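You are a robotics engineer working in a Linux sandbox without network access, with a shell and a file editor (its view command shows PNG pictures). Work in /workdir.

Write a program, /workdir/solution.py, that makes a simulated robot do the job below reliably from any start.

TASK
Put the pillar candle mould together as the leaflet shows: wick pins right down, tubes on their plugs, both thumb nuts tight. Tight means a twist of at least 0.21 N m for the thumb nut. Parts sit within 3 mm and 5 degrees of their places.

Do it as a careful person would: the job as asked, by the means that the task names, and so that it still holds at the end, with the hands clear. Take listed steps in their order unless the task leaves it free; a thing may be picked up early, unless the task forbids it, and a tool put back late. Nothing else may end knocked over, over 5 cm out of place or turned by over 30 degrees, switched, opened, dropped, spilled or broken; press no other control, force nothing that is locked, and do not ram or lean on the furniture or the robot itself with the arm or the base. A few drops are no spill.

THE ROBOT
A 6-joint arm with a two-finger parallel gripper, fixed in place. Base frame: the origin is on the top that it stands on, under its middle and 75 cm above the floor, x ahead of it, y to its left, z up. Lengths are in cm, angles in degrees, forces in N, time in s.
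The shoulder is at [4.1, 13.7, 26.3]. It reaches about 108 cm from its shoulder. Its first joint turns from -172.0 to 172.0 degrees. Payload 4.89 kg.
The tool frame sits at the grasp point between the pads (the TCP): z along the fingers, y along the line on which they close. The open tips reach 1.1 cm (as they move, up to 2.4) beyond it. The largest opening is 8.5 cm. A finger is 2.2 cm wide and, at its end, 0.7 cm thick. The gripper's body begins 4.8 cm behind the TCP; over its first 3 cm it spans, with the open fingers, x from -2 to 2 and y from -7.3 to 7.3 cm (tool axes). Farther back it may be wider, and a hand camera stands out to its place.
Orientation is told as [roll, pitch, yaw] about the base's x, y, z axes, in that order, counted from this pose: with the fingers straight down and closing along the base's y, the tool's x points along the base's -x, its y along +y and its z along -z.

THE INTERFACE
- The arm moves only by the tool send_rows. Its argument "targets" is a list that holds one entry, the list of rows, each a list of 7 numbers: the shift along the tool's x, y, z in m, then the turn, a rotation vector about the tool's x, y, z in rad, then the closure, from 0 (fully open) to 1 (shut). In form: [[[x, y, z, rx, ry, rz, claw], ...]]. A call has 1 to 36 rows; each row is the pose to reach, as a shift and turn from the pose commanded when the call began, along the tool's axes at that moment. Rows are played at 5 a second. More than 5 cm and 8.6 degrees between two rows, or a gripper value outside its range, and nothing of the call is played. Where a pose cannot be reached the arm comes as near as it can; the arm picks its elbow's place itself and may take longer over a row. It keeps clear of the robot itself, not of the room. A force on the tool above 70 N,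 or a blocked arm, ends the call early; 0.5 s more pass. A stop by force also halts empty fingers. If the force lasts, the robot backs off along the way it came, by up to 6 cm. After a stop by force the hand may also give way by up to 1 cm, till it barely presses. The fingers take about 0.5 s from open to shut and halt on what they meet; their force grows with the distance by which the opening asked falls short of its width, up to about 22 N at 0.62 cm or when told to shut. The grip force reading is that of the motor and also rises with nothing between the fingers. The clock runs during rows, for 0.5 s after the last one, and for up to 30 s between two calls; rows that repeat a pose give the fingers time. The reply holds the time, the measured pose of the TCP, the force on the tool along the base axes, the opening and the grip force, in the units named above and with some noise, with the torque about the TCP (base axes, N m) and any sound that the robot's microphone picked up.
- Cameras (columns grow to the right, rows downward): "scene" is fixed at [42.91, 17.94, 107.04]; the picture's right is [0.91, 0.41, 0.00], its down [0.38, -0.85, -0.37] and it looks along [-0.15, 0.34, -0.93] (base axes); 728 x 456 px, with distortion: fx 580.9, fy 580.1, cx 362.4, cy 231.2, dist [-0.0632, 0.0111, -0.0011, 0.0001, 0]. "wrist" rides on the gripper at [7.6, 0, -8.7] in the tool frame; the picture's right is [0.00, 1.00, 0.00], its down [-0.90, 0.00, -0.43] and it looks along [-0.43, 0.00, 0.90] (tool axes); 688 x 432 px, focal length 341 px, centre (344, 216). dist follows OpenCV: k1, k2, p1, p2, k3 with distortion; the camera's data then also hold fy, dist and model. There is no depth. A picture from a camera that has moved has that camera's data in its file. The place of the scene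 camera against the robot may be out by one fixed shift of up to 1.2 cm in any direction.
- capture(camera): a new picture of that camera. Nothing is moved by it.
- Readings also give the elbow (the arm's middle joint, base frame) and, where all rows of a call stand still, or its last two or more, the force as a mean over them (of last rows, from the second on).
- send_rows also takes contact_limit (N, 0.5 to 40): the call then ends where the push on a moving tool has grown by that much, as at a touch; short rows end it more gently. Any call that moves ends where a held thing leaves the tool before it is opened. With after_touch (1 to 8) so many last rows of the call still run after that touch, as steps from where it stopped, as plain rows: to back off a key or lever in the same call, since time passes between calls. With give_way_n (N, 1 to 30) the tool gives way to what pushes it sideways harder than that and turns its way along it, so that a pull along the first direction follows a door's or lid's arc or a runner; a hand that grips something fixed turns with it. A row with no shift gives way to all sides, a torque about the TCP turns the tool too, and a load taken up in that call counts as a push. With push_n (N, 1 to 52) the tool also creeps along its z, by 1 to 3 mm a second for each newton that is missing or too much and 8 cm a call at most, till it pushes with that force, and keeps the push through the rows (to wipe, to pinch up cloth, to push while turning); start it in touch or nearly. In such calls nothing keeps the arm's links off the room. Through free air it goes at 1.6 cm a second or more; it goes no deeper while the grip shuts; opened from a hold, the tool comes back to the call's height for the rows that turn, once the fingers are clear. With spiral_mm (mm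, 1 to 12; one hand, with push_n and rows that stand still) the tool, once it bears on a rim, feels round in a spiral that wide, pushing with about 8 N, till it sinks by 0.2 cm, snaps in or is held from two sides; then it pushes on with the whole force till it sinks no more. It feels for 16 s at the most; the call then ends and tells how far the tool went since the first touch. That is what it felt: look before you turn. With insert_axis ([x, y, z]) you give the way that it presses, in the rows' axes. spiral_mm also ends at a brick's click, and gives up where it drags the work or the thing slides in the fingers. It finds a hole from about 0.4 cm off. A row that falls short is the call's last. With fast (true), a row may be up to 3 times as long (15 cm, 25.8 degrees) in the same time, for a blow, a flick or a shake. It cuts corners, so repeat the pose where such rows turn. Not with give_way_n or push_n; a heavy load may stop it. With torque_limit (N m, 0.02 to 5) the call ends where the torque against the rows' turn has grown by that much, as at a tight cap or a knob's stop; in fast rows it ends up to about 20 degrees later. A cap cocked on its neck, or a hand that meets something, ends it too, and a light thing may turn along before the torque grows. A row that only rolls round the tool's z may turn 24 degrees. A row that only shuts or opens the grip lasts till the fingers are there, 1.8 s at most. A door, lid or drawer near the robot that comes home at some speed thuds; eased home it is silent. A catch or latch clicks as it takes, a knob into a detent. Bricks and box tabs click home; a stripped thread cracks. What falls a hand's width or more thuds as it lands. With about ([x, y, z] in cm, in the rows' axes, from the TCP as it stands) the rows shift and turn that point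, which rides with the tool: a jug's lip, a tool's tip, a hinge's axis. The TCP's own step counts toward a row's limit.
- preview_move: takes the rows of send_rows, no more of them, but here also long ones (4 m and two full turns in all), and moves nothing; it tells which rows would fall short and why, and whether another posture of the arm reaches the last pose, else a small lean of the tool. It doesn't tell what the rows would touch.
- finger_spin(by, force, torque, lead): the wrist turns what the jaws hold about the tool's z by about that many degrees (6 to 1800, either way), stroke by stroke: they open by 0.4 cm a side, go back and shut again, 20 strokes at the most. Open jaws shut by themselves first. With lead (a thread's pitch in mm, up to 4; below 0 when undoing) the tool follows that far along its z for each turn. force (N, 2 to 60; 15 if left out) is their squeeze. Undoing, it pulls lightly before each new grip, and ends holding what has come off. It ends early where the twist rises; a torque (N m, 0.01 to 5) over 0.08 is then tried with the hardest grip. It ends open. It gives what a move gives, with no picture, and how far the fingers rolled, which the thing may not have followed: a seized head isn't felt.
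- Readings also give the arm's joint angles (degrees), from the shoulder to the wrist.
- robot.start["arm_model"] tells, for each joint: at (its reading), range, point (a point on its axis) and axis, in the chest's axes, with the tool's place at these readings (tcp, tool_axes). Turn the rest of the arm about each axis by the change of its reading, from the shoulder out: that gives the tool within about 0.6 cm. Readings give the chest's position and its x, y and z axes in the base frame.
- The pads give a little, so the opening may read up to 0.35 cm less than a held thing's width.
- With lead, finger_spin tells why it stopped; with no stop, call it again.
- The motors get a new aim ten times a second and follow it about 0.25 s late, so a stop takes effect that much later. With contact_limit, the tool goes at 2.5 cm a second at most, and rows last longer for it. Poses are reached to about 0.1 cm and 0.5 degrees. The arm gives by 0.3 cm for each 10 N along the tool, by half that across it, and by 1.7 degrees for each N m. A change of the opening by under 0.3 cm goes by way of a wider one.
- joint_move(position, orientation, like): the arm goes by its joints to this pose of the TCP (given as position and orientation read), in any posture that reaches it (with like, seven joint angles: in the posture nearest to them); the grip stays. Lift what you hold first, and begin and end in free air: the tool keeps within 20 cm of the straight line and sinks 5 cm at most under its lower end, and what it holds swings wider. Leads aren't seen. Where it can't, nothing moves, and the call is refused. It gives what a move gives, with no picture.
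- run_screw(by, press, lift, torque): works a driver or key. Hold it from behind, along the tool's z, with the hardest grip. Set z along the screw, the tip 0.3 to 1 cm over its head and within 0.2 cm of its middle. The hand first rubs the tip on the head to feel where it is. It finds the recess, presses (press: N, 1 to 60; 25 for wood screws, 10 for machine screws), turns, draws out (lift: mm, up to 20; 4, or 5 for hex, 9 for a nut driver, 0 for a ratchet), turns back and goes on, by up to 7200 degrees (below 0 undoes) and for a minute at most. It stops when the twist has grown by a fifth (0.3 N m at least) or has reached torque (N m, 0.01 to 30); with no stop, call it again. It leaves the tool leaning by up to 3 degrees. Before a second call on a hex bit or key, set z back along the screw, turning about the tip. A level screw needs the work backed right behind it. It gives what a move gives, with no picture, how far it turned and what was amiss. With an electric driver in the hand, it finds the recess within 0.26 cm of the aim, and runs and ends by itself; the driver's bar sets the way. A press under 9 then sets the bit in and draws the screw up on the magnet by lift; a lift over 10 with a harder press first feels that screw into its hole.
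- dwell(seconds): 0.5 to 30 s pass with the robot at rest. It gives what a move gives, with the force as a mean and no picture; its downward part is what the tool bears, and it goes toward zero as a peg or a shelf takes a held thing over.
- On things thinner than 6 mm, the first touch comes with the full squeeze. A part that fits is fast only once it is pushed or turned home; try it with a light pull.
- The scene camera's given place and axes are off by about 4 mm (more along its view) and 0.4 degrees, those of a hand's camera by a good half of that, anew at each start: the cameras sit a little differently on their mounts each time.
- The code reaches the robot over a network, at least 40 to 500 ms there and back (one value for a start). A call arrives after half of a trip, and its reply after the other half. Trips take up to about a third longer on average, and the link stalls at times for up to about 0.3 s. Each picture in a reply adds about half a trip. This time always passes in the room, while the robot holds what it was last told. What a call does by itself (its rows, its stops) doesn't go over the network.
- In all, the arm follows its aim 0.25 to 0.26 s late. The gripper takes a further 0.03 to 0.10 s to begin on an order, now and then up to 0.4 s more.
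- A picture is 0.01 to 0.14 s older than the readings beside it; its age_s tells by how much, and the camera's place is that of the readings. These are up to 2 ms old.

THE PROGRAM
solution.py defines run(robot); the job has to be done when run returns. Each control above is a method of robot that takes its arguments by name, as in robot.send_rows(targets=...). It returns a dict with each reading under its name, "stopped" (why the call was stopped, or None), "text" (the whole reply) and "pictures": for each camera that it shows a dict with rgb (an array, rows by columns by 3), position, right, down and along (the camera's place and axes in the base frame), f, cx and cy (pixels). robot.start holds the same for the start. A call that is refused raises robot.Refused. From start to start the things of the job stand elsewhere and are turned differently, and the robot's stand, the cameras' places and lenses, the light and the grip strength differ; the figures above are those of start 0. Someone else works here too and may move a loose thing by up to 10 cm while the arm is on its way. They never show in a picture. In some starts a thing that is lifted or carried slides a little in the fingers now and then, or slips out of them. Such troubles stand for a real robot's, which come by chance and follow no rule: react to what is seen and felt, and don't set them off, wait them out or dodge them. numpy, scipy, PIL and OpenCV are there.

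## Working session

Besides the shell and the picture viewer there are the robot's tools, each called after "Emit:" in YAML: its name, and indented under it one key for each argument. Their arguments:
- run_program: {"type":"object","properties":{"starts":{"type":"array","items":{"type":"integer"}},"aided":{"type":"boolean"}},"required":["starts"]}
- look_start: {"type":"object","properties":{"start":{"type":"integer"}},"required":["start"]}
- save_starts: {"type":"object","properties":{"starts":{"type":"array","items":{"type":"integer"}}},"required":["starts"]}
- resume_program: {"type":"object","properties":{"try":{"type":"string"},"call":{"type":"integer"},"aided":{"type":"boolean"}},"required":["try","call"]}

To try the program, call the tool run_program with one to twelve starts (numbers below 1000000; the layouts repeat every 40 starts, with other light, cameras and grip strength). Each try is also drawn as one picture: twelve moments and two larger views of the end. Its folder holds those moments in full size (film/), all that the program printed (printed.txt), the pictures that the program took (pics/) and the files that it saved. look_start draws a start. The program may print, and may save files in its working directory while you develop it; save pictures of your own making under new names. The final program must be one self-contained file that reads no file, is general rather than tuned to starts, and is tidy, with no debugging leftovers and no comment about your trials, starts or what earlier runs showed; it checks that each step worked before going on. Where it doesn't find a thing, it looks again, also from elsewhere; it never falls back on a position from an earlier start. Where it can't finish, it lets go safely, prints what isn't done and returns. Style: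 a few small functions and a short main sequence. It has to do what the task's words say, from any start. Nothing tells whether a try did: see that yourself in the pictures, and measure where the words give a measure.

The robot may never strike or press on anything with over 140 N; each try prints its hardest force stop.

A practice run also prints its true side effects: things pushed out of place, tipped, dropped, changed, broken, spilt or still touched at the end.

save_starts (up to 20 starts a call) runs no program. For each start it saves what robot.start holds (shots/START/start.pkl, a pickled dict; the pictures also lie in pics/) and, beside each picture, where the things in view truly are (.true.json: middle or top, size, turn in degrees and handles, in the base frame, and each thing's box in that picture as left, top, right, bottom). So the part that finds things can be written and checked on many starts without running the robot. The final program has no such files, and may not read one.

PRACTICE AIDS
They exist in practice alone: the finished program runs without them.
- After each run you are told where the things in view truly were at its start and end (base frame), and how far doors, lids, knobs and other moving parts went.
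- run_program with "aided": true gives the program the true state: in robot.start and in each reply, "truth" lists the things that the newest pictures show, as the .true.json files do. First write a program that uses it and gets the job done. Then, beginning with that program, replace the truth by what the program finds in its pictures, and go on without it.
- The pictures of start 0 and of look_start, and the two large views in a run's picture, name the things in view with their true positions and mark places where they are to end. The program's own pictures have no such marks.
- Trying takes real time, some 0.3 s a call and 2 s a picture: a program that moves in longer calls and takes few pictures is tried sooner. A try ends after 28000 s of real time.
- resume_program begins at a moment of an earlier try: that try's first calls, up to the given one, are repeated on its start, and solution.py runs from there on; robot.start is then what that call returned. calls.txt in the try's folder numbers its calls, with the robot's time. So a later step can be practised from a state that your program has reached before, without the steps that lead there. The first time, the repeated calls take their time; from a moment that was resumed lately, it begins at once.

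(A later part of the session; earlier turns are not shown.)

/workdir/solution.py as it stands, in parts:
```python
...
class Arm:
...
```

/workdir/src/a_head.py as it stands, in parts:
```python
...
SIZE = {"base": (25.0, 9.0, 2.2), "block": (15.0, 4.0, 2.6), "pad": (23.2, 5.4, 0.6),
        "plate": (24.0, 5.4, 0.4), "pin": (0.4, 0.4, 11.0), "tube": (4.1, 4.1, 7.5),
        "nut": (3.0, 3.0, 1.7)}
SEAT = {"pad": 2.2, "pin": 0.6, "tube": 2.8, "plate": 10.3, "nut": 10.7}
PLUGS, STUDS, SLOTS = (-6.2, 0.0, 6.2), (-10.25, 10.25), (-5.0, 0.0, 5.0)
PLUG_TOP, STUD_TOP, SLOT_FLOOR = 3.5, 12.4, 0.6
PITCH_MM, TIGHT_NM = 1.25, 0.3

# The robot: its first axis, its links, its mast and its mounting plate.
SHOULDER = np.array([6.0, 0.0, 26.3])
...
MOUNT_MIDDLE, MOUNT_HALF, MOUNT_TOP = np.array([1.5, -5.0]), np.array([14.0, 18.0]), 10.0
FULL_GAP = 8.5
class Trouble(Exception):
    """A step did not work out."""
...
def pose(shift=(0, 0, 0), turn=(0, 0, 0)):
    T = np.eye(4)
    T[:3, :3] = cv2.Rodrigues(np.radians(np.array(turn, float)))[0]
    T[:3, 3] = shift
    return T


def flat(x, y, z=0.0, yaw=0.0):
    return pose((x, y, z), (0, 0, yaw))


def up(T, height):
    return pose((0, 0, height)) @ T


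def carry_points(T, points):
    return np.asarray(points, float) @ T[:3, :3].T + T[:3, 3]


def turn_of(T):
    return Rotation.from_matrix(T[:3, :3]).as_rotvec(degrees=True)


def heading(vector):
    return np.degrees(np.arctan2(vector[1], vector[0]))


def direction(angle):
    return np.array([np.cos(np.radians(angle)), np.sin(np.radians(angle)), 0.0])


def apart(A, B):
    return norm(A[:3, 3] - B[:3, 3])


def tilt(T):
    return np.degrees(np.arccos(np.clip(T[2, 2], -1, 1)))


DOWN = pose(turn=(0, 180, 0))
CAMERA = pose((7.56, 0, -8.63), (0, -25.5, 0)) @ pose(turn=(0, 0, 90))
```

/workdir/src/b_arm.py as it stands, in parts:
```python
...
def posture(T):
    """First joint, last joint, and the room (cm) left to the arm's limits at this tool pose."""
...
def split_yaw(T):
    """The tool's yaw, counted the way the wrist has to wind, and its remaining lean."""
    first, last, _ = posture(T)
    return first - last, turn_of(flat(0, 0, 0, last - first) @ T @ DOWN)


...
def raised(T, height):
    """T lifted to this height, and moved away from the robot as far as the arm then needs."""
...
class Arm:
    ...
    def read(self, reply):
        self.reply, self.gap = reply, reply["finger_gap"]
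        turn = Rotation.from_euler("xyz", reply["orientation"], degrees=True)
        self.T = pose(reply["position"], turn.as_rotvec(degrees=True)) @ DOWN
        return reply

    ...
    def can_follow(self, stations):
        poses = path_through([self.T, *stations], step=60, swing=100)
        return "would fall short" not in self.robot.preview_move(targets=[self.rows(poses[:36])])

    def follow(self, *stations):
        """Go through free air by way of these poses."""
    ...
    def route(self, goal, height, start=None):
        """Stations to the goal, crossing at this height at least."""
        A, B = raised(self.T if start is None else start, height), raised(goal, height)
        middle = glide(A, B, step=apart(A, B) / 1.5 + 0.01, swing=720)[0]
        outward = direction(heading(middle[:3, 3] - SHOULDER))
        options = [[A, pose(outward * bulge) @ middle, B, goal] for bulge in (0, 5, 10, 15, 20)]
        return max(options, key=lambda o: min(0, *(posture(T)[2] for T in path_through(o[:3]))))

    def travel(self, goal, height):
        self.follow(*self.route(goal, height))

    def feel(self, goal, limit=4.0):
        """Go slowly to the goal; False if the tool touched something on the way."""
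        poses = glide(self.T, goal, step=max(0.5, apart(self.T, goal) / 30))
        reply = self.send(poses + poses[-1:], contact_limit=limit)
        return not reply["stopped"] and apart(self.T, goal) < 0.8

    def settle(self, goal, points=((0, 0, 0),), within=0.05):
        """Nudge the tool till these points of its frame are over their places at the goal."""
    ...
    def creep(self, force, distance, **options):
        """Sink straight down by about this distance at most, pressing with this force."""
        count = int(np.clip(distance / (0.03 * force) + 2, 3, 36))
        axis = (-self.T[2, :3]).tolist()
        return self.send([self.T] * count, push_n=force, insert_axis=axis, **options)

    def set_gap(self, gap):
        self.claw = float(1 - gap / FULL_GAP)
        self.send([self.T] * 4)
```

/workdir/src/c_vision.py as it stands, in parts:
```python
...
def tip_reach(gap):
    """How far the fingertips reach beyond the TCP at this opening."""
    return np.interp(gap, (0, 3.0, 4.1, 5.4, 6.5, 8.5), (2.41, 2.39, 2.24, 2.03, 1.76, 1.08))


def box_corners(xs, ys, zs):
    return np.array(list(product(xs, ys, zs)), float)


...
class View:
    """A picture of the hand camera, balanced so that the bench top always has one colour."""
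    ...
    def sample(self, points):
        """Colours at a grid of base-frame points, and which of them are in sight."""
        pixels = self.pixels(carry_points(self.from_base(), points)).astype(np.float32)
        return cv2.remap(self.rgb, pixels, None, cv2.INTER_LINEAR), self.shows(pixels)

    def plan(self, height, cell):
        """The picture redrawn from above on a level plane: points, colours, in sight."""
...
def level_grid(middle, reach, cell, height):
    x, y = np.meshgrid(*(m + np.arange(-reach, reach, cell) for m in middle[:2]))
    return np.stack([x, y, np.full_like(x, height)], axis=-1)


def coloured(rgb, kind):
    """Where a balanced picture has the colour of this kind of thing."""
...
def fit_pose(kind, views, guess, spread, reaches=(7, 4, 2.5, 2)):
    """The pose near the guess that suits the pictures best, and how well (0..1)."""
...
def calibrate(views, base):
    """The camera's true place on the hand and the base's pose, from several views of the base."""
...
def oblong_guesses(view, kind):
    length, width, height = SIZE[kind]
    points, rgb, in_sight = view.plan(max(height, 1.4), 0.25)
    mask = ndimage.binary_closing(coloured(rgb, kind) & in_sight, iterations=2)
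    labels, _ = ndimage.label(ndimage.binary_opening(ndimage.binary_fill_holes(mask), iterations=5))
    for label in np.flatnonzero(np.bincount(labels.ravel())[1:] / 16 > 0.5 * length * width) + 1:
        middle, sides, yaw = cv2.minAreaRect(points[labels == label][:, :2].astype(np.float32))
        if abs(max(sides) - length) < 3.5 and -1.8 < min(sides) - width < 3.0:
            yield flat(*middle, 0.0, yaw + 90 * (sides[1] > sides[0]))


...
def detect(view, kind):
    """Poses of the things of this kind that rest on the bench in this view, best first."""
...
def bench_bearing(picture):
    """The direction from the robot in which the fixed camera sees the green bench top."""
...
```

View /workdir/v.png

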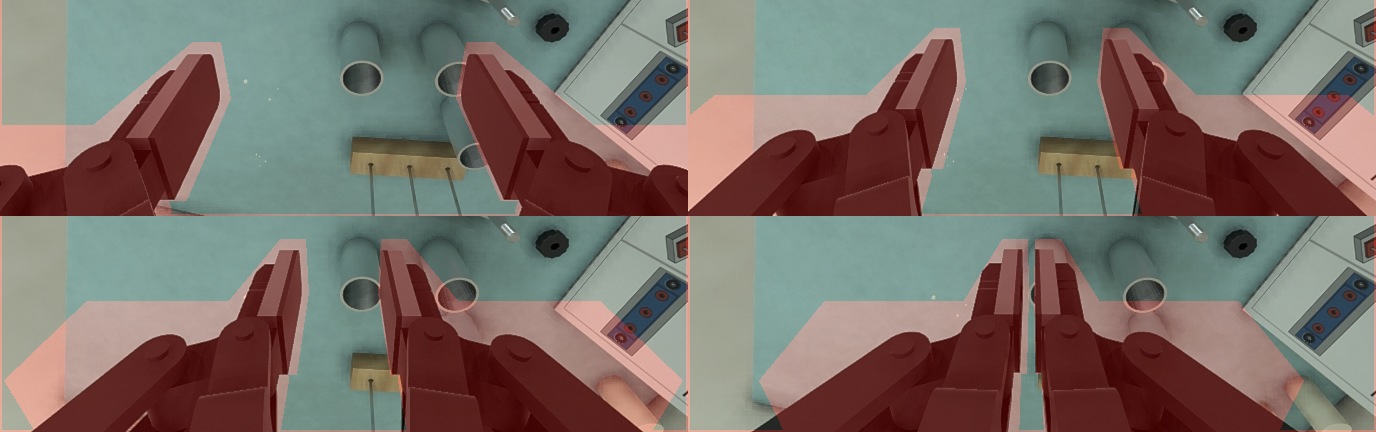

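```bash
cd /workdir/src && cat > d_bench.py <<'EOF'
# ---------------------------------------------------------------- what is where

def hand_spheres(gap):
    """The hand as spheres (x, y, z, radius) in the tool frame."""
    half, tip = gap / 2, tip_reach(gap)
    finger = np.array([(x, half + 0.35, tip - 0.4, 0.42) for x in (-0.7, 0, 0.7)]
                      + [(0, half + 0.5, tip - 2, 1.1), (0, half + 1.2, tip - 4.5, 1.8),
                         (0, 4.3 + gap / 10, -6.5, 2.1)])
    body = [(0, 0, -9, 4.2), (0, 0, -14, 4.2), (0, 0, -24, 6.5), (8.2, 0, -10, 2.4), (-4.5, 0, -12, 2.2)]
    return np.vstack([finger, finger * (1, -1, 1, 1), body])


def columns_of(kind, T):
    """A thing as upright columns (x, y, top, radius)."""
    length, width, height = SIZE[kind]
    half = (length - width) / 2 + (length > width) * 0.15 * width
    parts = [(x, 0, max(height, 1.3), width / 2) for x in np.linspace(-half, half, int(half) + 1)]
    if kind == "base":
        parts += [(x, 0, STUD_TOP, 0.4) for x in STUDS]
    parts = np.array(parts)
    return np.c_[carry_points(T, parts[:, :3]), parts[:, 3]]


class Bench:
    """The places of the mould, of the loose parts and of whatever else stands about."""

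    SEARCH_SPOTS = ((-34, 5), (32, 0), (0, 5), (22, -20), (25, 20), (-10, -16), (-25, 16), (0, 0))

    def __init__(self, arm):
        self.arm, self.view, self.base = arm, None, None
        self.loose = {kind: [] for kind in ("pad", "plate", "block", "tube", "nut")}
        self.slots, self.fitted = list(SLOTS), []
        self.cells = level_grid(SHOULDER, 120, 1.0, 0.0)
        self.bare = norm((self.cells - SHOULDER)[..., :2], axis=-1) < 30

    def look(self):
        arm = self.arm
        picture = arm.robot.capture(camera="wrist")["pictures"]["wrist"]
        self.view = View(picture, arm.T, arm.gap, arm.camera, self.view and self.view.balance)
        return self.view

    def note(self, view):
        """Take in what a view shows; returns the loose things found in it."""
        rgb, in_sight = view.sample(self.cells)
        self.bare |= in_sight & np.any([coloured(rgb, k) for k in ("bench", "block")], axis=0)
        found = {kind: [T for T in detect(view, kind) if not self.on_mould(T)] for kind in self.loose}
        for kind, poses in found.items():
            older = [T for T in self.loose[kind] if all(apart(T, new) > 3 for new in poses)]
            self.loose[kind] = poses + older if kind in ("tube", "nut") else (poses + older)[:1]
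        return found

    def on_mould(self, T):
        return (abs(inv(self.base) @ T)[:2, 3] < np.array(SIZE["base"][:2]) / 2).all()

    def seat(self, kind, x):
        return self.base @ flat(x, 0, SEAT[kind])

    def things(self):
        things = [(kind, T) for kind, poses in self.loose.items() for T in poses]
        things += [("pin", T @ flat(x, 0, SLOT_FLOOR)) for T in self.loose["block"] for x in self.slots]
        return things + [("base", self.base)] + [(k, self.seat(k, x)) for k, x in self.fitted]

    def clearance(self, skip=None, slope=0.5):
        """A function of tool pose and spheres: their distance from everything but one part.

        Large unknown things are taken to lean back by this slope, as the leaflet does."""
        columns = np.vstack([columns_of(*thing) for thing in self.things()])
        known = np.any([norm(self.cells[..., :2] - c[:2], axis=-1) < c[3] + 2.5 for c in columns], 0)
        labels, _ = ndimage.label(ndimage.binary_opening(~(self.bare | known), np.ones((3, 3))))
        large = (labels > 0) & (np.bincount(labels.ravel())[labels] > 150)
        large = ndimage.binary_closing(large, iterations=2)
        room = ndimage.distance_transform_edt(~large) - ndimage.distance_transform_edt(large)
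        points, rgb, in_sight = self.view.plan(1.2, 0.4)
        slats = points[coloured(rgb, "block") & in_sight & ndimage.binary_opening(coloured(rgb, "block"))]
        others = [columns_of(k, T) for k, T in self.things() if skip is None or apart(T, skip) > 0.5]
        others += [np.insert(slats, 3, 0.2, axis=1),
                   np.insert(self.cells[(labels > 0) & ~large] + (0, 0, 8), 3, 0.5, axis=1)]
        columns = np.vstack(others)

        def distance(T, spheres):
            centres = carry_points(T, spheres[:, :3])
            beside = norm(centres[:, None, :2] - columns[:, :2], axis=2) - columns[:, 3]
            above = centres[:, None, 2] - columns[:, 2]
            to_columns = np.where((beside > 0) & (above > 0), np.hypot(beside, above),
                                  np.maximum(beside, above)).min(1)
            index = (centres[:, :2] - self.cells[0, 0, :2]).T[::-1]
            to_large = ndimage.map_coordinates(room, index, order=1) + slope * centres[:, 2]
            return np.minimum(to_columns, to_large / np.hypot(1, slope)) - spheres[:, 3]
        return distance

    def look_at(self, target, distance, yaws=range(0, 360, 20), pitches=(15, 0, -15)):
        """Take a picture of a point from a place that is clear and in easy reach."""
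        clearance, spheres = self.clearance(slope=0.1), hand_spheres(self.arm.gap)
        here, options = split_yaw(self.arm.T)[0], []
        for yaw, pitch, roll in product(yaws, pitches, (0, -15, 15)):
            T = flat(*target, yaw) @ pose(turn=(roll, pitch, 0)) @ DOWN
            T = T @ pose(-carry_points(CAMERA, (0, 0, distance)))
            cost = abs(split_yaw(T)[0] - here) / 90 + (abs(roll) + abs(pitch - 10)) / 15
            cost += 2 * max(0, 2 - clearance(T, spheres).min()) + 20 * max(0, 0.5 - posture(T)[2])
            options.append((cost, T))
        self.arm.travel(min(options, key=lambda option: option[0])[1], CRUISE)
        return self.look()

    def find_base(self):
        arm = self.arm
        bearing = bench_bearing(arm.robot.start["pictures"]["scene"])
        bearing = heading(arm.T[:3, 3] - SHOULDER) if bearing is None else bearing
        for shift, twist in ((0, 0), (0, 70), (18, -40), (-18, 40), (0, -90), (36, 0), (-30, 0)):
            spot = SHOULDER + 46 * direction(bearing + shift)
            arm.travel(raised(flat(*spot[:2], 0, bearing + twist) @ pose(turn=(0, 8, 0)) @ DOWN, 33), 33)
            for base in detect(self.look(), "base"):
                return base @ flat(0, 0, 0, 180 * (base[:3, 0] @ (base[:3, 3] - SHOULDER) < 0))
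        raise Trouble("the mould base was not found")

    def survey(self):
        """Find the base, calibrate the hand camera on it, and see what stands on either side."""
        self.base = self.find_base()
        views, middle = [self.view], self.seat("pad", 0)[:3, 3]
        self.note(self.view)
        for yaw, distance, pitch in ((-72, 36, 22), (-108, 23, 3), (72, 23, 3), (108, 36, 22)):
            views.append(self.look_at(middle, distance, [heading(self.base[:, 0]) + yaw], [pitch]))
        self.arm.camera, self.base, match = calibrate(views, self.base)
        if match < 0.6:
            raise Trouble("the pictures of the mould base do not agree")
        for view in views:
            view.camera = self.arm.camera
            self.note(view)
        for spot in self.SEARCH_SPOTS[1::-1]:
            self.note(self.look_at((self.base @ flat(*spot))[:3, 3], 40))

    def find(self, kind):
        """The last known pose of such a thing; if there is none, look round the bench for one."""
        for spot in self.SEARCH_SPOTS:
            if not self.loose[kind]:
                self.note(self.look_at((self.base @ flat(*spot))[:3, 3], 34))
        if not self.loose[kind]:
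            raise Trouble(f"no {kind} was found")
        return min(self.loose[kind], key=lambda T: apart(T, self.base))

    def find_again(self, kind, guess):
        """The thing's pose from a new picture, or None if it is no longer there."""
        self.loose[kind] = [T for T in self.loose[kind] if apart(T, guess) > 3]
        for T in self.note(self.look())[kind]:
            if apart(T, guess) < 2:
                return T
        return None

    def check_base(self, view):
        """Follow the base if it has been shifted."""
        base, match = fit_pose("base", [view], self.base, (0.5, 0.5, 0, 0, 0, 2))
        return base, match


EOF
cat > e_job.py <<'EOF'
# ---------------------------------------------------------------- picking up

def grips(kind):
    """Ways to hold a part, each with its drawback: the tool's pose in the part's frame."""
    back = pose((0, 0, -tip_reach(SIZE[kind][1])))
    if kind in ("pad", "plate"):
        for yaw, shift, lean in product((0, 180), (0, -2, 2, -3.5, 3.5, -5, 5), range(-35, 36, 7)):
            low = 1.1 * abs(np.sin(np.radians(lean))) + 0.1
            yield ((shift / 3) ** 2 + abs(lean) / 7,
                   flat(shift, 0, low, yaw) @ pose(turn=(0, lean, 0)) @ DOWN @ back)
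    else:
        for yaw in range(0, 360, 15):
            yield 0.0, flat(0, 0, SIZE[kind][2] - BITE[kind], yaw) @ DOWN @ back


def off_the_bench(grasp, width):
    """The grasp drawn back till the fingertips miss the bench, both open and shut."""
    tips = [box_corners((-1.1, 1.1), (-gap / 2 - 0.7, gap / 2 + 0.7), (tip_reach(gap),))
            for gap in (width, width + JAW_PLAY)]
    return grasp @ pose((0, 0, min(0, carry_points(grasp, np.vstack(tips))[:, 2].min() - 0.12)))


def way_out(kind, part, grasp):
    """Stations that lift a part, first drawing it from under the robot's mounting plate."""
    columns, shift = columns_of(kind, part), np.zeros(3)
    outward = direction(heading(part[:3, 3] - SHOULDER))
    while ((abs(columns[:, :2] + shift[:2] - MOUNT_MIDDLE) - MOUNT_HALF).max(1) < columns[:, 3] + 2).any():
        shift += outward
    return [up(grasp, 2.5), pose(shift) @ up(grasp, 3)]


def choose_grasp(bench, kind, part):
    arm, width = bench.arm, SIZE[kind][1]
    clearance, spheres = bench.clearance(skip=part), hand_spheres(width + JAW_PLAY)
    wanted = np.clip(spheres[:, 3] * 1.3, 0.5, 3.0)
    here, there, options = split_yaw(arm.T)[0], split_yaw(up(bench.base @ DOWN, 15))[0], []
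    for cost, grip in grips(kind):
        grasp = off_the_bench(part @ grip, width)
        yaw, room = split_yaw(grasp)[0], min(posture(grasp)[2], posture(up(grasp, 3))[2])
        if room > -2:
            cost += (abs(yaw - here) + abs(yaw - there)) / 180 + 4 * max(0, 0.5 - room)
            options.append((cost + 8 * max(0, 1 - (clearance(grasp, spheres) / wanted).min()) ** 2, grasp))
    for _, grasp in sorted(options, key=lambda option: option[0])[:40]:
        if arm.can_follow([*approach(arm, grasp), up(grasp, 3), grasp, *way_out(kind, part, grasp)]):
            return grasp
    raise Trouble(f"the {kind} is out of reach")


def approach(arm, grasp):
    """Stations to the place above a grasp from which the part is looked at."""
    hover = raised(grasp, grasp[2, 3] + 7.5)
    if apart(arm.T, hover) < 3 and norm(turn_of(inv(arm.T) @ hover)) < 20:
        return [hover]
    return arm.route(hover, CRUISE)


def pick(bench, kind):
    """Take hold of a part and lift it; returns its pose in the tool frame."""
    arm, source, width = bench.arm, "block" if kind == "pin" else kind, SIZE[kind][1]
    arm.set_gap(FULL_GAP)
    for _ in range(6):
        guess = bench.find(source)
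        inset = flat(bench.slots[0], 0, SLOT_FLOOR) if kind == "pin" else np.eye(4)
        arm.follow(*approach(arm, choose_grasp(bench, kind, guess @ inset)))
        seen = bench.find_again(source, guess)
        if seen is not None:
            break
    else:
        raise Trouble(f"the {kind} was never where it had been seen")
    part = seen @ inset
    grasp = choose_grasp(bench, kind, part)
    arm.claw = float(1 - (width + JAW_PLAY) / FULL_GAP)
    arm.follow(*approach(arm, grasp), up(grasp, BITE[kind] + 1))
    if not arm.feel(up(grasp, 0.15)):
        raise Trouble(f"the fingers met something on the way to the {kind}")
    arm.settle(grasp, within=0.09)
    arm.set_gap(0)
    if kind == "pin":
        bench.slots.pop(0)
    else:
        bench.loose[kind] = [T for T in bench.loose[kind] if T is not seen]
    check_held(arm, kind)
    held = inv(arm.T) @ part
    arm.follow(*way_out(kind, part, arm.T))
    return square_in_hand(held)


def square_in_hand(held):
    """The part as the jaws centre it, its x turned to point away from the camera."""
    across = DOWN @ held
    lean = heading((across[2, 2], across[0, 2]))
    return DOWN @ pose((across[0, 3], 0, across[2, 3]), (0, lean, 0))


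def check_held(arm, kind):
    if abs(arm.gap - SIZE[kind][1]) > 0.25:
        raise Trouble(f"the {kind} is not in the fingers")


# ---------------------------------------------------------------- fitting

def see_in_hand(bench, kind, held):
    view = bench.look()
    if kind == "pin":
        return held
    T, match = fit_pose(kind, [view], view.tool @ held, (0.4, 0.08, 0.4, 1, 3, 0.2), (14, 8, 4, 2.5, 2))
    return square_in_hand(inv(view.tool) @ T) if match > 0.5 else held


def lower_on(arm, kind, seat, held, depth):
    """Creep down till the part is this near its seat or sticks; returns what is left to go."""
    while True:
        left = (arm.T @ held)[2, 3] - seat[2, 3]
        arm.creep(PUSH[kind], left - depth)
        now = (arm.T @ held)[2, 3] - seat[2, 3]
        if now < depth + 0.06 or left - now < 0.08:
            return now


def insert(bench, kind, x, held):
    arm, seat = bench.arm, bench.seat(kind, x)
    above = up(seat, STUD_TOP + 2.5 - SEAT[kind])
    arm.travel(above @ inv(held), (above @ inv(held))[2, 3] + 1)
    mouth = up(seat, (PLUG_TOP if kind in ("pin", "tube") else STUD_TOP) + 0.4 - SEAT[kind])
    guides = [(s, 0, 0) for s in (STUDS if kind in ("pad", "plate") else (0,))]
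    for _ in range(4):
        check_held(arm, kind)
        held = see_in_hand(bench, kind, held)
        if arm.feel(mouth @ inv(held), 2.5):
            arm.settle(mouth @ inv(held), carry_points(held, guides))
            if lower_on(arm, kind, seat, held, 1.2 if kind == "nut" else -0.1) < (1.75 if kind == "nut" else 0.25):
                return held
        arm.feel(up(mouth, 1.5) @ inv(held), 15)
    raise Trouble(f"the {kind} does not go down")


def tighten(arm):
    for _ in range(5):
        reply = arm.read(arm.robot.finger_spin(by=1800, force=15, torque=TIGHT_NM, lead=PITCH_MM))
        if reply["stopped"]:
            return


def release(arm, kind):
    arm.set_gap(SIZE[kind][1] + JAW_PLAY)
    arm.follow(up(arm.T, 20 - arm.T[2, 3]))


def fit_part(bench, kind, x):
    held = insert(bench, kind, x, pick(bench, kind))
    if kind == "nut":
        tighten(bench.arm)
    release(bench.arm, kind)
    bench.look()
    bench.fitted.append((kind, x))


def run(robot):
    bench = Bench(Arm(robot))
    bench.survey()
    for kind, x in STEPS:
        fit_part(bench, kind, x)
EOF
python - <<'EOF'
s=open('a_head.py').read()
s=s.replace('''PITCH_MM, TIGHT_NM = 1.25, 0.3
''','''PITCH_MM = 1.25

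# The job: its steps, how deep the fingers take each part, and how hard it is pushed home.
STEPS = ([("pad", 0.0)] + [("pin", x) for x in PLUGS] + [("tube", x) for x in PLUGS]
         + [("plate", 0.0)] + [("nut", x) for x in STUDS])
BITE = {"pad": 1.3, "pin": 3.6, "tube": 2.8, "plate": 1.3, "nut": 0.65}
PUSH = {"pad": 4.0, "pin": 4.0, "tube": 6.0, "plate": 4.0, "nut": 4.0}
TIGHT_NM, JAW_PLAY, CRUISE = 0.3, 1.2, 17.0
''')
open('a_head.py','w').write(s)
s=open('c_vision.py').read()
s=s.replace('''            yield flat(*middle, 0.0, yaw + 90 * (sides[1] > sides[0]))
''','''            yaw += 90 * (sides[1] > sides[0])
            yield flat(*middle, 0.0, yaw)
''')
open('c_vision.py','w').write(s)
s=open('d_bench.py').read()
s=s.replace('''        found = {kind: [T for T in detect(view, kind) if not self.on_mould(T)] for kind in self.loose}
''','''        found = {kind: [T for T in detect(view, kind) if not self.on_mould(T)] for kind in self.loose}
        for before in self.loose["block"]:
            found["block"] = [facing(T, before[:3, 0]) for T in found["block"]]
''')
s=s.replace('''return base @ flat(0, 0, 0, 180 * (base[:3, 0] @ (base[:3, 3] - SHOULDER) < 0))''','return facing(base, base[:3, 3] - SHOULDER)')
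s=s.replace('''        self.loose[kind] = [T for T in self.loose[kind] if apart(T, guess) > 3]
        for T in self.note(self.look())[kind]:
            if apart(T, guess) < 2:
                return T
''','''        for T in self.note(self.look())[kind]:
            if apart(T, guess) < 2:
                return T
        self.loose[kind] = [T for T in self.loose[kind] if T is not guess]
''')
open('d_bench.py','w').write(s)
s=open('a_head.py').read()
s=s.replace('''def tilt(T):''','''def facing(T, way):
    """T, or T turned end for end, whichever has its x point this way."""
    return T @ flat(0, 0, 0, 180 * (T[:3, 0] @ way < 0))


def tilt(T):''')
open('a_head.py','w').write(s)
EOF
cat > z_debug.py <<'EOF'


# ======== development logging (not part of the final program)
import pickle, sys, traceback
np.set_printoptions(precision=2, suppress=True, linewidth=200)
_run = run
_LOG = []; _VIEWS = []
def _log(*a): _LOG.append(' '.join(str(x) for x in a))
def _p(T): return f"({T[0,3]:.2f} {T[1,3]:.2f} {T[2,3]:.2f} y{heading(T[:,0]):.1f} t{tilt(T):.1f})"
def _h(H): A = DOWN @ H; return f"{A[:3,3]}{turn_of(A)}"
_NAMES = {'red sealing pad': 'pad', 'blue pouring plate': 'plate', 'wick pin': 'pin', 'mould tube': 'tube', 'thumb nut': 'nut', 'mould base': 'base', 'pin block': 'block', 'plate rest': 'rest'}
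_SKIP = ('t','position','orientation','wrist_force','ft_torque','finger_gap','finger_force','joint angles','elbow','chest position','chest axes',"joints allow a turn about the tool's z of")
class _Spy:
    def __init__(s, robot): s.r = robot; s.start = robot.start; s.Refused = robot.Refused; s.n = 0; s.seen = set()
    def __getattr__(s, name):
        def call(**kw):
            r = getattr(s.r, name)(**kw); s.n += 1
            f = sys._getframe(1); st = []
            while f and len(st) < 3:
                if f.f_code.co_name not in ('send', 'w', '<genexpr>', '<lambda>'): st.append(f.f_code.co_name)
                f = f.f_back
            ex = [l[:260] for l in r['text'].split('\n') if l.split(':')[0] not in _SKIP]
            ex = [e[:17] + ' TOUCH' if 'as much as was asked' in e else e.replace('mean force: ', 'mF') for e in ex]
            if 'position' in r:
                _log(f"  #{s.n}", '<'.join(st), r['t'], r['position'], r['orientation'], 'F', r['wrist_force'], 'Tq', r['ft_torque'], 'gap', r['finger_gap'], *ex)
            else: _log(f"  #{s.n}", '<'.join(st), *ex)
            for t in r.get('truth') or []:
                key = (t['name'], tuple(t['centre']), t['tilt'], t['yaw'])
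                if key not in s.seen and t['name'] in _NAMES: s.seen.add(key); _log('    TRUE', _NAMES[t['name']], t['centre'], 'y', t['yaw'], 't', t['tilt'], t['foot_top_z'])
            return r
        return call
def _wrap(owner, name, fmt):
    f = owner[name] if isinstance(owner, dict) else getattr(owner, name)
    def w(*a, **k):
        try: r = f(*a, **k)
        except Trouble as e:
            if not getattr(e, 'told', 0): _log('!! TROUBLE in', name, e); e.told = 1
            raise
        m = fmt(r, *a, **k)
        if m: _log(m)
        return r
    owner.__setitem__(name, w) if isinstance(owner, dict) else setattr(owner, name, w)
_G = globals()
def _look(v, b):
    _VIEWS.append(dict(n=b.arm.robot.n, tool=v.tool, gap=b.arm.gap, camera=v.camera, base=b.base, loose={k: list(x) for k, x in b.loose.items()}, slots=list(b.slots), fitted=list(b.fitted), bare=np.packbits(b.bare)))
_wrap(Bench, 'look', _look)
_wrap(Bench, 'note', lambda r, b, v: '   saw ' + ' '.join(k + _p(T) for k in r for T in r[k]))
_wrap(_G, 'calibrate', lambda r, *a: f"* calib {(inv(CAMERA)@r[0])[:3,3]}{turn_of(inv(CAMERA)@r[0])} base{_p(r[1])} m{r[2]:.2f}")
_wrap(_G, 'choose_grasp', lambda r, b, k, part: f"   grasp {k} {_p(part)} in part {_p(inv(part)@r@DOWN)} room {posture(r)[2]:.1f} clear {b.clearance(skip=part)(r,hand_spheres(SIZE[k][1]+JAW_PLAY)).min():.2f}")
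_wrap(_G, 'pick', lambda r, b, k: f"* picked {k} {_h(r)} #{b.arm.robot.n}")
_wrap(_G, 'fit_pose', lambda r, k, vs, *a, **kw: sys._getframe(2).f_code.co_name == 'see_in_hand' and f"   handfit {_h(inv(vs[0].tool)@r[0])} m{r[1]:.2f}")
_wrap(_G, 'see_in_hand', lambda r, b, k, *a: f"* inhand {k} {_h(r)} #{b.arm.robot.n}")
_wrap(_G, 'lower_on', lambda r, *a: f"* left {r:.2f}")
def run(robot):
    spy = _Spy(robot)
    try: _G.get('_dev', _run)(spy)
    except Exception: _log('!! CRASH', traceback.format_exc()[-900:])
    open('log.txt', 'w').write('\n'.join(_LOG) + '\n'); pickle.dump(_VIEWS, open('views.pkl', 'wb'))
    for l in _LOG:
        if l.startswith('!!'): print(l[-400:])
EOF
cd /workdir; cat > mk.sh <<'EOF'
#!/bin/bash
# usage: mk.sh [final | extra.py]
cd /workdir
cat src/[a-e]_*.py > solution.py
[ "$1" = final ] || cat src/z_debug.py $1 >> solution.py
python -c "import ast;ast.parse(open('solution.py').read())"
EOF
chmod +x mk.sh; ./mk.sh
```

```text
(no output)
```

Emit:
run_program:
  starts: [6]
  aided: true

```text
start 6: the program ran to its end; ended at 99 s after 49 calls; force stops 0; side effects: pm pin0 is still touched; picture: runs/009_start6/film.png
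truly, at the start (base frame, cm): red sealing pad middle [28.1, -28.8, 1.9], turned 1.0 degrees; blue pouring plate middle [39.7, -13.7, 1.5], turned 177.0 degrees; wick pin middle [28.6, -87.5, 6.1], turned -75.0 degrees; mould tube middle [21.1, -71.5, 3.8], turned -124.0 degrees; wick pin middle [33.5, -86.2, 6.1], turned -75.0 degrees; mould tube middle [29.5, -68.5, 3.8], turned 36.0 degrees; wick pin middle [38.3, -84.8, 6.1], turned -75.0 degrees; mould tube middle [36.3, -76.9, 3.8], turned 10.0 degrees; thumb nut middle [41.2, -40.5, 0.9], turned -21.0 degrees; thumb nut middle [40.1, -62.7, 0.9], turned -7.0 degrees; mould base middle [27.8, -49.6, 6.2], turned -90.0 degrees
truly, at the end (base frame, cm): red sealing pad middle [27.7, -49.6, 2.9], turned -90.0 degrees; blue pouring plate middle [39.7, -13.7, 1.5], turned 177.0 degrees; wick pin middle [28.6, -87.5, 17.8], turned -75.0 degrees; mould tube middle [21.1, -71.5, 3.8], turned -124.0 degrees; wick pin middle [33.5, -86.2, 6.1], turned -75.0 degrees; mould tube middle [29.5, -68.5, 3.8], turned 36.0 degrees; wick pin middle [38.3, -84.9, 6.1], turned -75.0 degrees; mould tube middle [36.3, -76.9, 3.8], turned 10.0 degrees; thumb nut middle [40.1, -62.7, 0.9], turned -7.0 degrees; pin block middle [33.6, -86.1, 1.3], turned -75.0 degrees; ivory pillar candle middle [59.8, -86.1, 3.4], turned -90.0 degrees; ivory pillar candle middle [61.8, -79.6, 3.4], turned -90.0 degrees; ivory pillar candle middle [62.3, -92.6, 3.4], turned -90.0 degrees; mould base middle [27.8, -49.6, 6.2], turned -90.0 degrees
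eld))[2, 3] + 1)
    ~~~~~~~~~~^^^^^^^^^^^^^^^^^^^^^^^^^^^^^^^^^^^^^^^^^^^^^^^^^^
  File "solution.py", line 193, in travel
    self.follow(*self.route(goal, height))
    ~~~~~~~~~~~^^^^^^^^^^^^^^^^^^^^^^^^^^^
  File "solution.py", line 182, in follow
    raise Trouble(f"the arm did not get there ({reply['stopped'] or 'out of reach'})")
<run_path>.Trouble: the arm did not get there (out of reach)
```

```bash
cd /workdir; R=$(ls -d runs/* | tail -1); grep -E '^\*|^!!|handfit' $R/log.txt | cut -c1-200; tail -8 $R/log.txt | cut -c1-600
```

```text
* calib [0.06 0.07 0.23][0.23 0.05 0.26] base(27.79 -49.60 0.00 y-90.2 t0.0) m0.98
* picked pad [ 0.    0.   -2.19][ 0. -0.  0.] #25
   handfit [ 0.01 -0.06 -2.21][ 0.15 -0.2   0.27] m0.94
* inhand pad [ 0.01  0.   -2.21][ 0.  -0.2  0. ] #27
* left 0.03
* picked pin [ 0.03  0.   -9.8 ][ 0.  -0.2  0. ] #48
!! CRASH Traceback (most recent call last):
    ~~~~~~~~~~^^^^^^^^^^^^^^^^^^^^^^^^^^^^^^^^^^^^^^^^^^^^^^^^^^
  File "solution.py", line 193, in travel
    self.follow(*self.route(goal, height))
    ~~~~~~~~~~~^^^^^^^^^^^^^^^^^^^^^^^^^^^
  File "solution.py", line 182, in follow
    raise Trouble(f"the arm did not get there ({reply['stopped'] or 'out of reach'})")
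<run_path>.Trouble: the arm did not get there (out of reach)
```

```bash
cd /workdir && cat mk.sh && wc -l src/* && cat src/a_head.py src/b_arm.py
```

```text
#!/bin/bash
# usage: mk.sh [final | extra.py]
cd /workdir
cat src/[a-e]_*.py > solution.py
[ "$1" = final ] || cat src/z_debug.py $1 >> solution.py
python -c "import ast;ast.parse(open('solution.py').read())"
   91 src/a_head.py
  132 src/b_arm.py
  277 src/c_vision.py
  155 src/d_bench.py
  162 src/e_job.py
   60 src/z_debug.py
  877 total
"""Put the pillar candle mould together: pad, wick pins, tubes, pouring plate, thumb nuts.

Lengths are in cm and angles in degrees. Poses are 4 x 4 matrices. A part's own frame lies in
the middle of its underside, with z up and x along its length.
"""
from itertools import product

import cv2
import numpy as np
from numpy.linalg import inv, norm
from scipy import ndimage
from scipy.spatial.transform import Rotation

# The kit: length, width and height of each thing, and the height at which each part sits.
SIZE = {"base": (25.0, 9.0, 2.2), "block": (15.0, 4.0, 2.6), "pad": (23.2, 5.4, 0.6),
        "plate": (24.0, 5.4, 0.4), "pin": (0.4, 0.4, 11.0), "tube": (4.1, 4.1, 7.5),
        "nut": (3.0, 3.0, 1.7)}
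SEAT = {"pad": 2.2, "pin": 0.6, "tube": 2.8, "plate": 10.3, "nut": 10.7}
PLUGS, STUDS, SLOTS = (-6.2, 0.0, 6.2), (-10.25, 10.25), (-5.0, 0.0, 5.0)
PLUG_TOP, STUD_TOP, SLOT_FLOOR = 3.5, 12.4, 0.6
PITCH_MM = 1.25

# The job: its steps, how deep the fingers take each part, and how hard it is pushed home.
STEPS = ([("pad", 0.0)] + [("pin", x) for x in PLUGS] + [("tube", x) for x in PLUGS]
         + [("plate", 0.0)] + [("nut", x) for x in STUDS])
BITE = {"pad": 1.3, "pin": 3.6, "tube": 2.8, "plate": 1.3, "nut": 0.65}
PUSH = {"pad": 4.0, "pin": 4.0, "tube": 6.0, "plate": 4.0, "nut": 4.0}
TIGHT_NM, JAW_PLAY, CRUISE = 0.3, 1.2, 17.0

# The robot: its first axis, its links, its mast and its mounting plate.
SHOULDER = np.array([6.0, 0.0, 26.3])
UPPER_ARM, FOREARM, SIDE_STEP, WRIST, HAND = 42.5, 39.2, 13.4, 10.0, 24.2
MAST = np.array([-8.5, -17.2])
MOUNT_MIDDLE, MOUNT_HALF, MOUNT_TOP = np.array([1.5, -5.0]), np.array([14.0, 18.0]), 10.0
FULL_GAP = 8.5


class Trouble(Exception):
    """A step did not work out."""


# ---------------------------------------------------------------- geometry

def pose(shift=(0, 0, 0), turn=(0, 0, 0)):
    T = np.eye(4)
    T[:3, :3] = cv2.Rodrigues(np.radians(np.array(turn, float)))[0]
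    T[:3, 3] = shift
    return T


def flat(x, y, z=0.0, yaw=0.0):
    return pose((x, y, z), (0, 0, yaw))


def up(T, height):
    return pose((0, 0, height)) @ T


def carry_points(T, points):
    return np.asarray(points, float) @ T[:3, :3].T + T[:3, 3]


def turn_of(T):
    return Rotation.from_matrix(T[:3, :3]).as_rotvec(degrees=True)


def heading(vector):
    return np.degrees(np.arctan2(vector[1], vector[0]))


def direction(angle):
    return np.array([np.cos(np.radians(angle)), np.sin(np.radians(angle)), 0.0])


def apart(A, B):
    return norm(A[:3, 3] - B[:3, 3])


def facing(T, way):
    """T, or T turned end for end, whichever has its x point this way."""
    return T @ flat(0, 0, 0, 180 * (T[:3, 0] @ way < 0))


def tilt(T):
    return np.degrees(np.arccos(np.clip(T[2, 2], -1, 1)))


DOWN = pose(turn=(0, 180, 0))
CAMERA = pose((7.56, 0, -8.63), (0, -25.5, 0)) @ pose(turn=(0, 0, 90))


# ---------------------------------------------------------------- the arm

def posture(T):
    """First joint, last joint, and the room (cm) left to the arm's limits at this tool pose."""
    centre = T[:3, 3] - HAND * T[:3, 2] - SHOULDER
    first = heading(centre) - np.degrees(np.arcsin(SIDE_STEP / max(norm(centre[:2]), SIDE_STEP)))
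    ahead, left = direction(first), direction(first + 90)
    link = np.cross(T[:3, 2], left)
    link /= norm(link)
    last = heading((T[:3, 1] @ np.cross(link, T[:3, 2]), T[:3, 1] @ link))
    out, high = (centre - WRIST * link) @ ahead, (centre - WRIST * link)[2]
    span = max(np.hypot(out, high), 1.0)
    spread = (UPPER_ARM ** 2 + span ** 2 - FOREARM ** 2) / (2 * UPPER_ARM * span)
    elbow = UPPER_ARM * np.sin(np.arctan2(out, high) - np.arccos(np.clip(spread, -1, 1)))
    mast_out, mast_left = np.array([ahead[:2], left[:2]]) @ (MAST - SHOULDER[:2])
    to_mast = np.hypot(mast_out - elbow, mast_left - np.clip(mast_left, 0, SIDE_STEP))
    return first, last, min(out - 13.5, 80.5 - span, to_mast - 11.2, (170 - abs(last)) / 5)


def split_yaw(T):
    """The tool's yaw, counted the way the wrist has to wind, and its remaining lean."""
    first, last, _ = posture(T)
    return first - last, turn_of(flat(0, 0, 0, last - first) @ T @ DOWN)


def glide(A, B, step=4.0, swing=7.0):
    """Poses on the straight line from A to B; the wrist does not pass its stop."""
    (yaw_a, lean_a), (yaw_b, lean_b) = split_yaw(A), split_yaw(B)
    angle = abs(yaw_b - yaw_a) + norm(lean_b - lean_a)
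    count = int(max(apart(A, B) / step, angle / swing)) + 1
    shares = np.arange(1, count + 1) / count
    if count > 2:
        shares = np.r_[(np.arange(count) + 0.5) / count, 1.0]
    return [flat(*(A + s * (B - A))[:3, 3], yaw_a + s * (yaw_b - yaw_a))
            @ pose(turn=lean_a + s * (lean_b - lean_a)) @ DOWN for s in shares]


def path_through(stations, **pace):
    return [T for A, B in zip(stations, stations[1:]) for T in glide(A, B, **pace)]


def raised(T, height):
    """T lifted to this height, and moved away from the robot as far as the arm then needs."""
    T = up(T, max(0.0, height - T[2, 3]))
    outward = pose(direction(heading(T[:3, 3] - SHOULDER)))
    while posture(T)[2] < 0 and norm((T[:3, 3] - SHOULDER)[:2]) < 55:
        T = outward @ T
    return T


class Arm:
    """Moves the tool to poses in the base frame and keeps the latest readings."""

    def __init__(self, robot):
        self.robot = robot
        self.camera = CAMERA
        self.claw = 0.0
        self.read(robot.start)

    def read(self, reply):
        self.reply, self.gap = reply, reply["finger_gap"]
        turn = Rotation.from_euler("xyz", reply["orientation"], degrees=True)
        self.T = pose(reply["position"], turn.as_rotvec(degrees=True)) @ DOWN
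        return reply

    def rows(self, poses):
        rows, before = [], np.zeros(3)
        for T in poses:
            step = inv(self.T) @ T
            turn = turn_of(step)
            if norm(turn - before) > 180:
                turn *= 1 - 360 / norm(turn)
            before = turn
            rows.append([*(step[:3, 3] / 100).tolist(), *np.radians(turn).tolist(), self.claw])
        return rows

    def send(self, poses, **options):
        return self.read(self.robot.send_rows(targets=[self.rows(poses)], **options))

    def can_follow(self, stations):
        poses = path_through([self.T, *stations], step=60, swing=100)
        return "would fall short" not in self.robot.preview_move(targets=[self.rows(poses[:36])])

    def follow(self, *stations):
        """Go through free air by way of these poses."""
        poses = path_through([self.T, *stations])
        while poses:
            part, poses = poses[:34], poses[34:]
            reply = self.send(part + part[-1:] * 2)
            if reply["stopped"] or apart(self.T, part[-1]) > 1.5:
                raise Trouble(f"the arm did not get there ({reply['stopped'] or 'out of reach'})")

    def route(self, goal, height, start=None):
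        """Stations to the goal, crossing at this height at least."""
        A, B = raised(self.T if start is None else start, height), raised(goal, height)
        middle = glide(A, B, step=apart(A, B) / 1.5 + 0.01, swing=720)[0]
        outward = direction(heading(middle[:3, 3] - SHOULDER))
        options = [[A, pose(outward * bulge) @ middle, B, goal] for bulge in (0, 5, 10, 15, 20)]
        return max(options, key=lambda o: min(0, *(posture(T)[2] for T in path_through(o[:3]))))

    def travel(self, goal, height):
        self.follow(*self.route(goal, height))

    def feel(self, goal, limit=4.0):
        """Go slowly to the goal; False if the tool touched something on the way."""
        poses = glide(self.T, goal, step=max(0.5, apart(self.T, goal) / 30))
        reply = self.send(poses + poses[-1:], contact_limit=limit)
        return not reply["stopped"] and apart(self.T, goal) < 0.8

    def settle(self, goal, points=((0, 0, 0),), within=0.05):
        """Nudge the tool till these points of its frame are over their places at the goal."""
        for _ in range(12):
            miss = carry_points(goal, points) - carry_points(self.T, points)
            askew = norm(turn_of(inv(self.T) @ goal))
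            if norm(miss * (1, 1, 0.4), axis=1).max() < within and askew < 0.6:
                return
            spread = norm(miss - miss.mean(0), axis=1).max()
            aim = goal if askew > 0.4 or spread > within / 2 else pose(miss.mean(0)) @ self.T
            self.send([aim] * 2)
            within += 0.004

    def creep(self, force, distance, **options):
        """Sink straight down by about this distance at most, pressing with this force."""
        count = int(np.clip(distance / (0.03 * force) + 2, 3, 36))
        axis = (-self.T[2, :3]).tolist()
        return self.send([self.T] * count, push_n=force, insert_axis=axis, **options)

    def set_gap(self, gap):
        self.claw = float(1 - gap / FULL_GAP)
        self.send([self.T] * 4)
```

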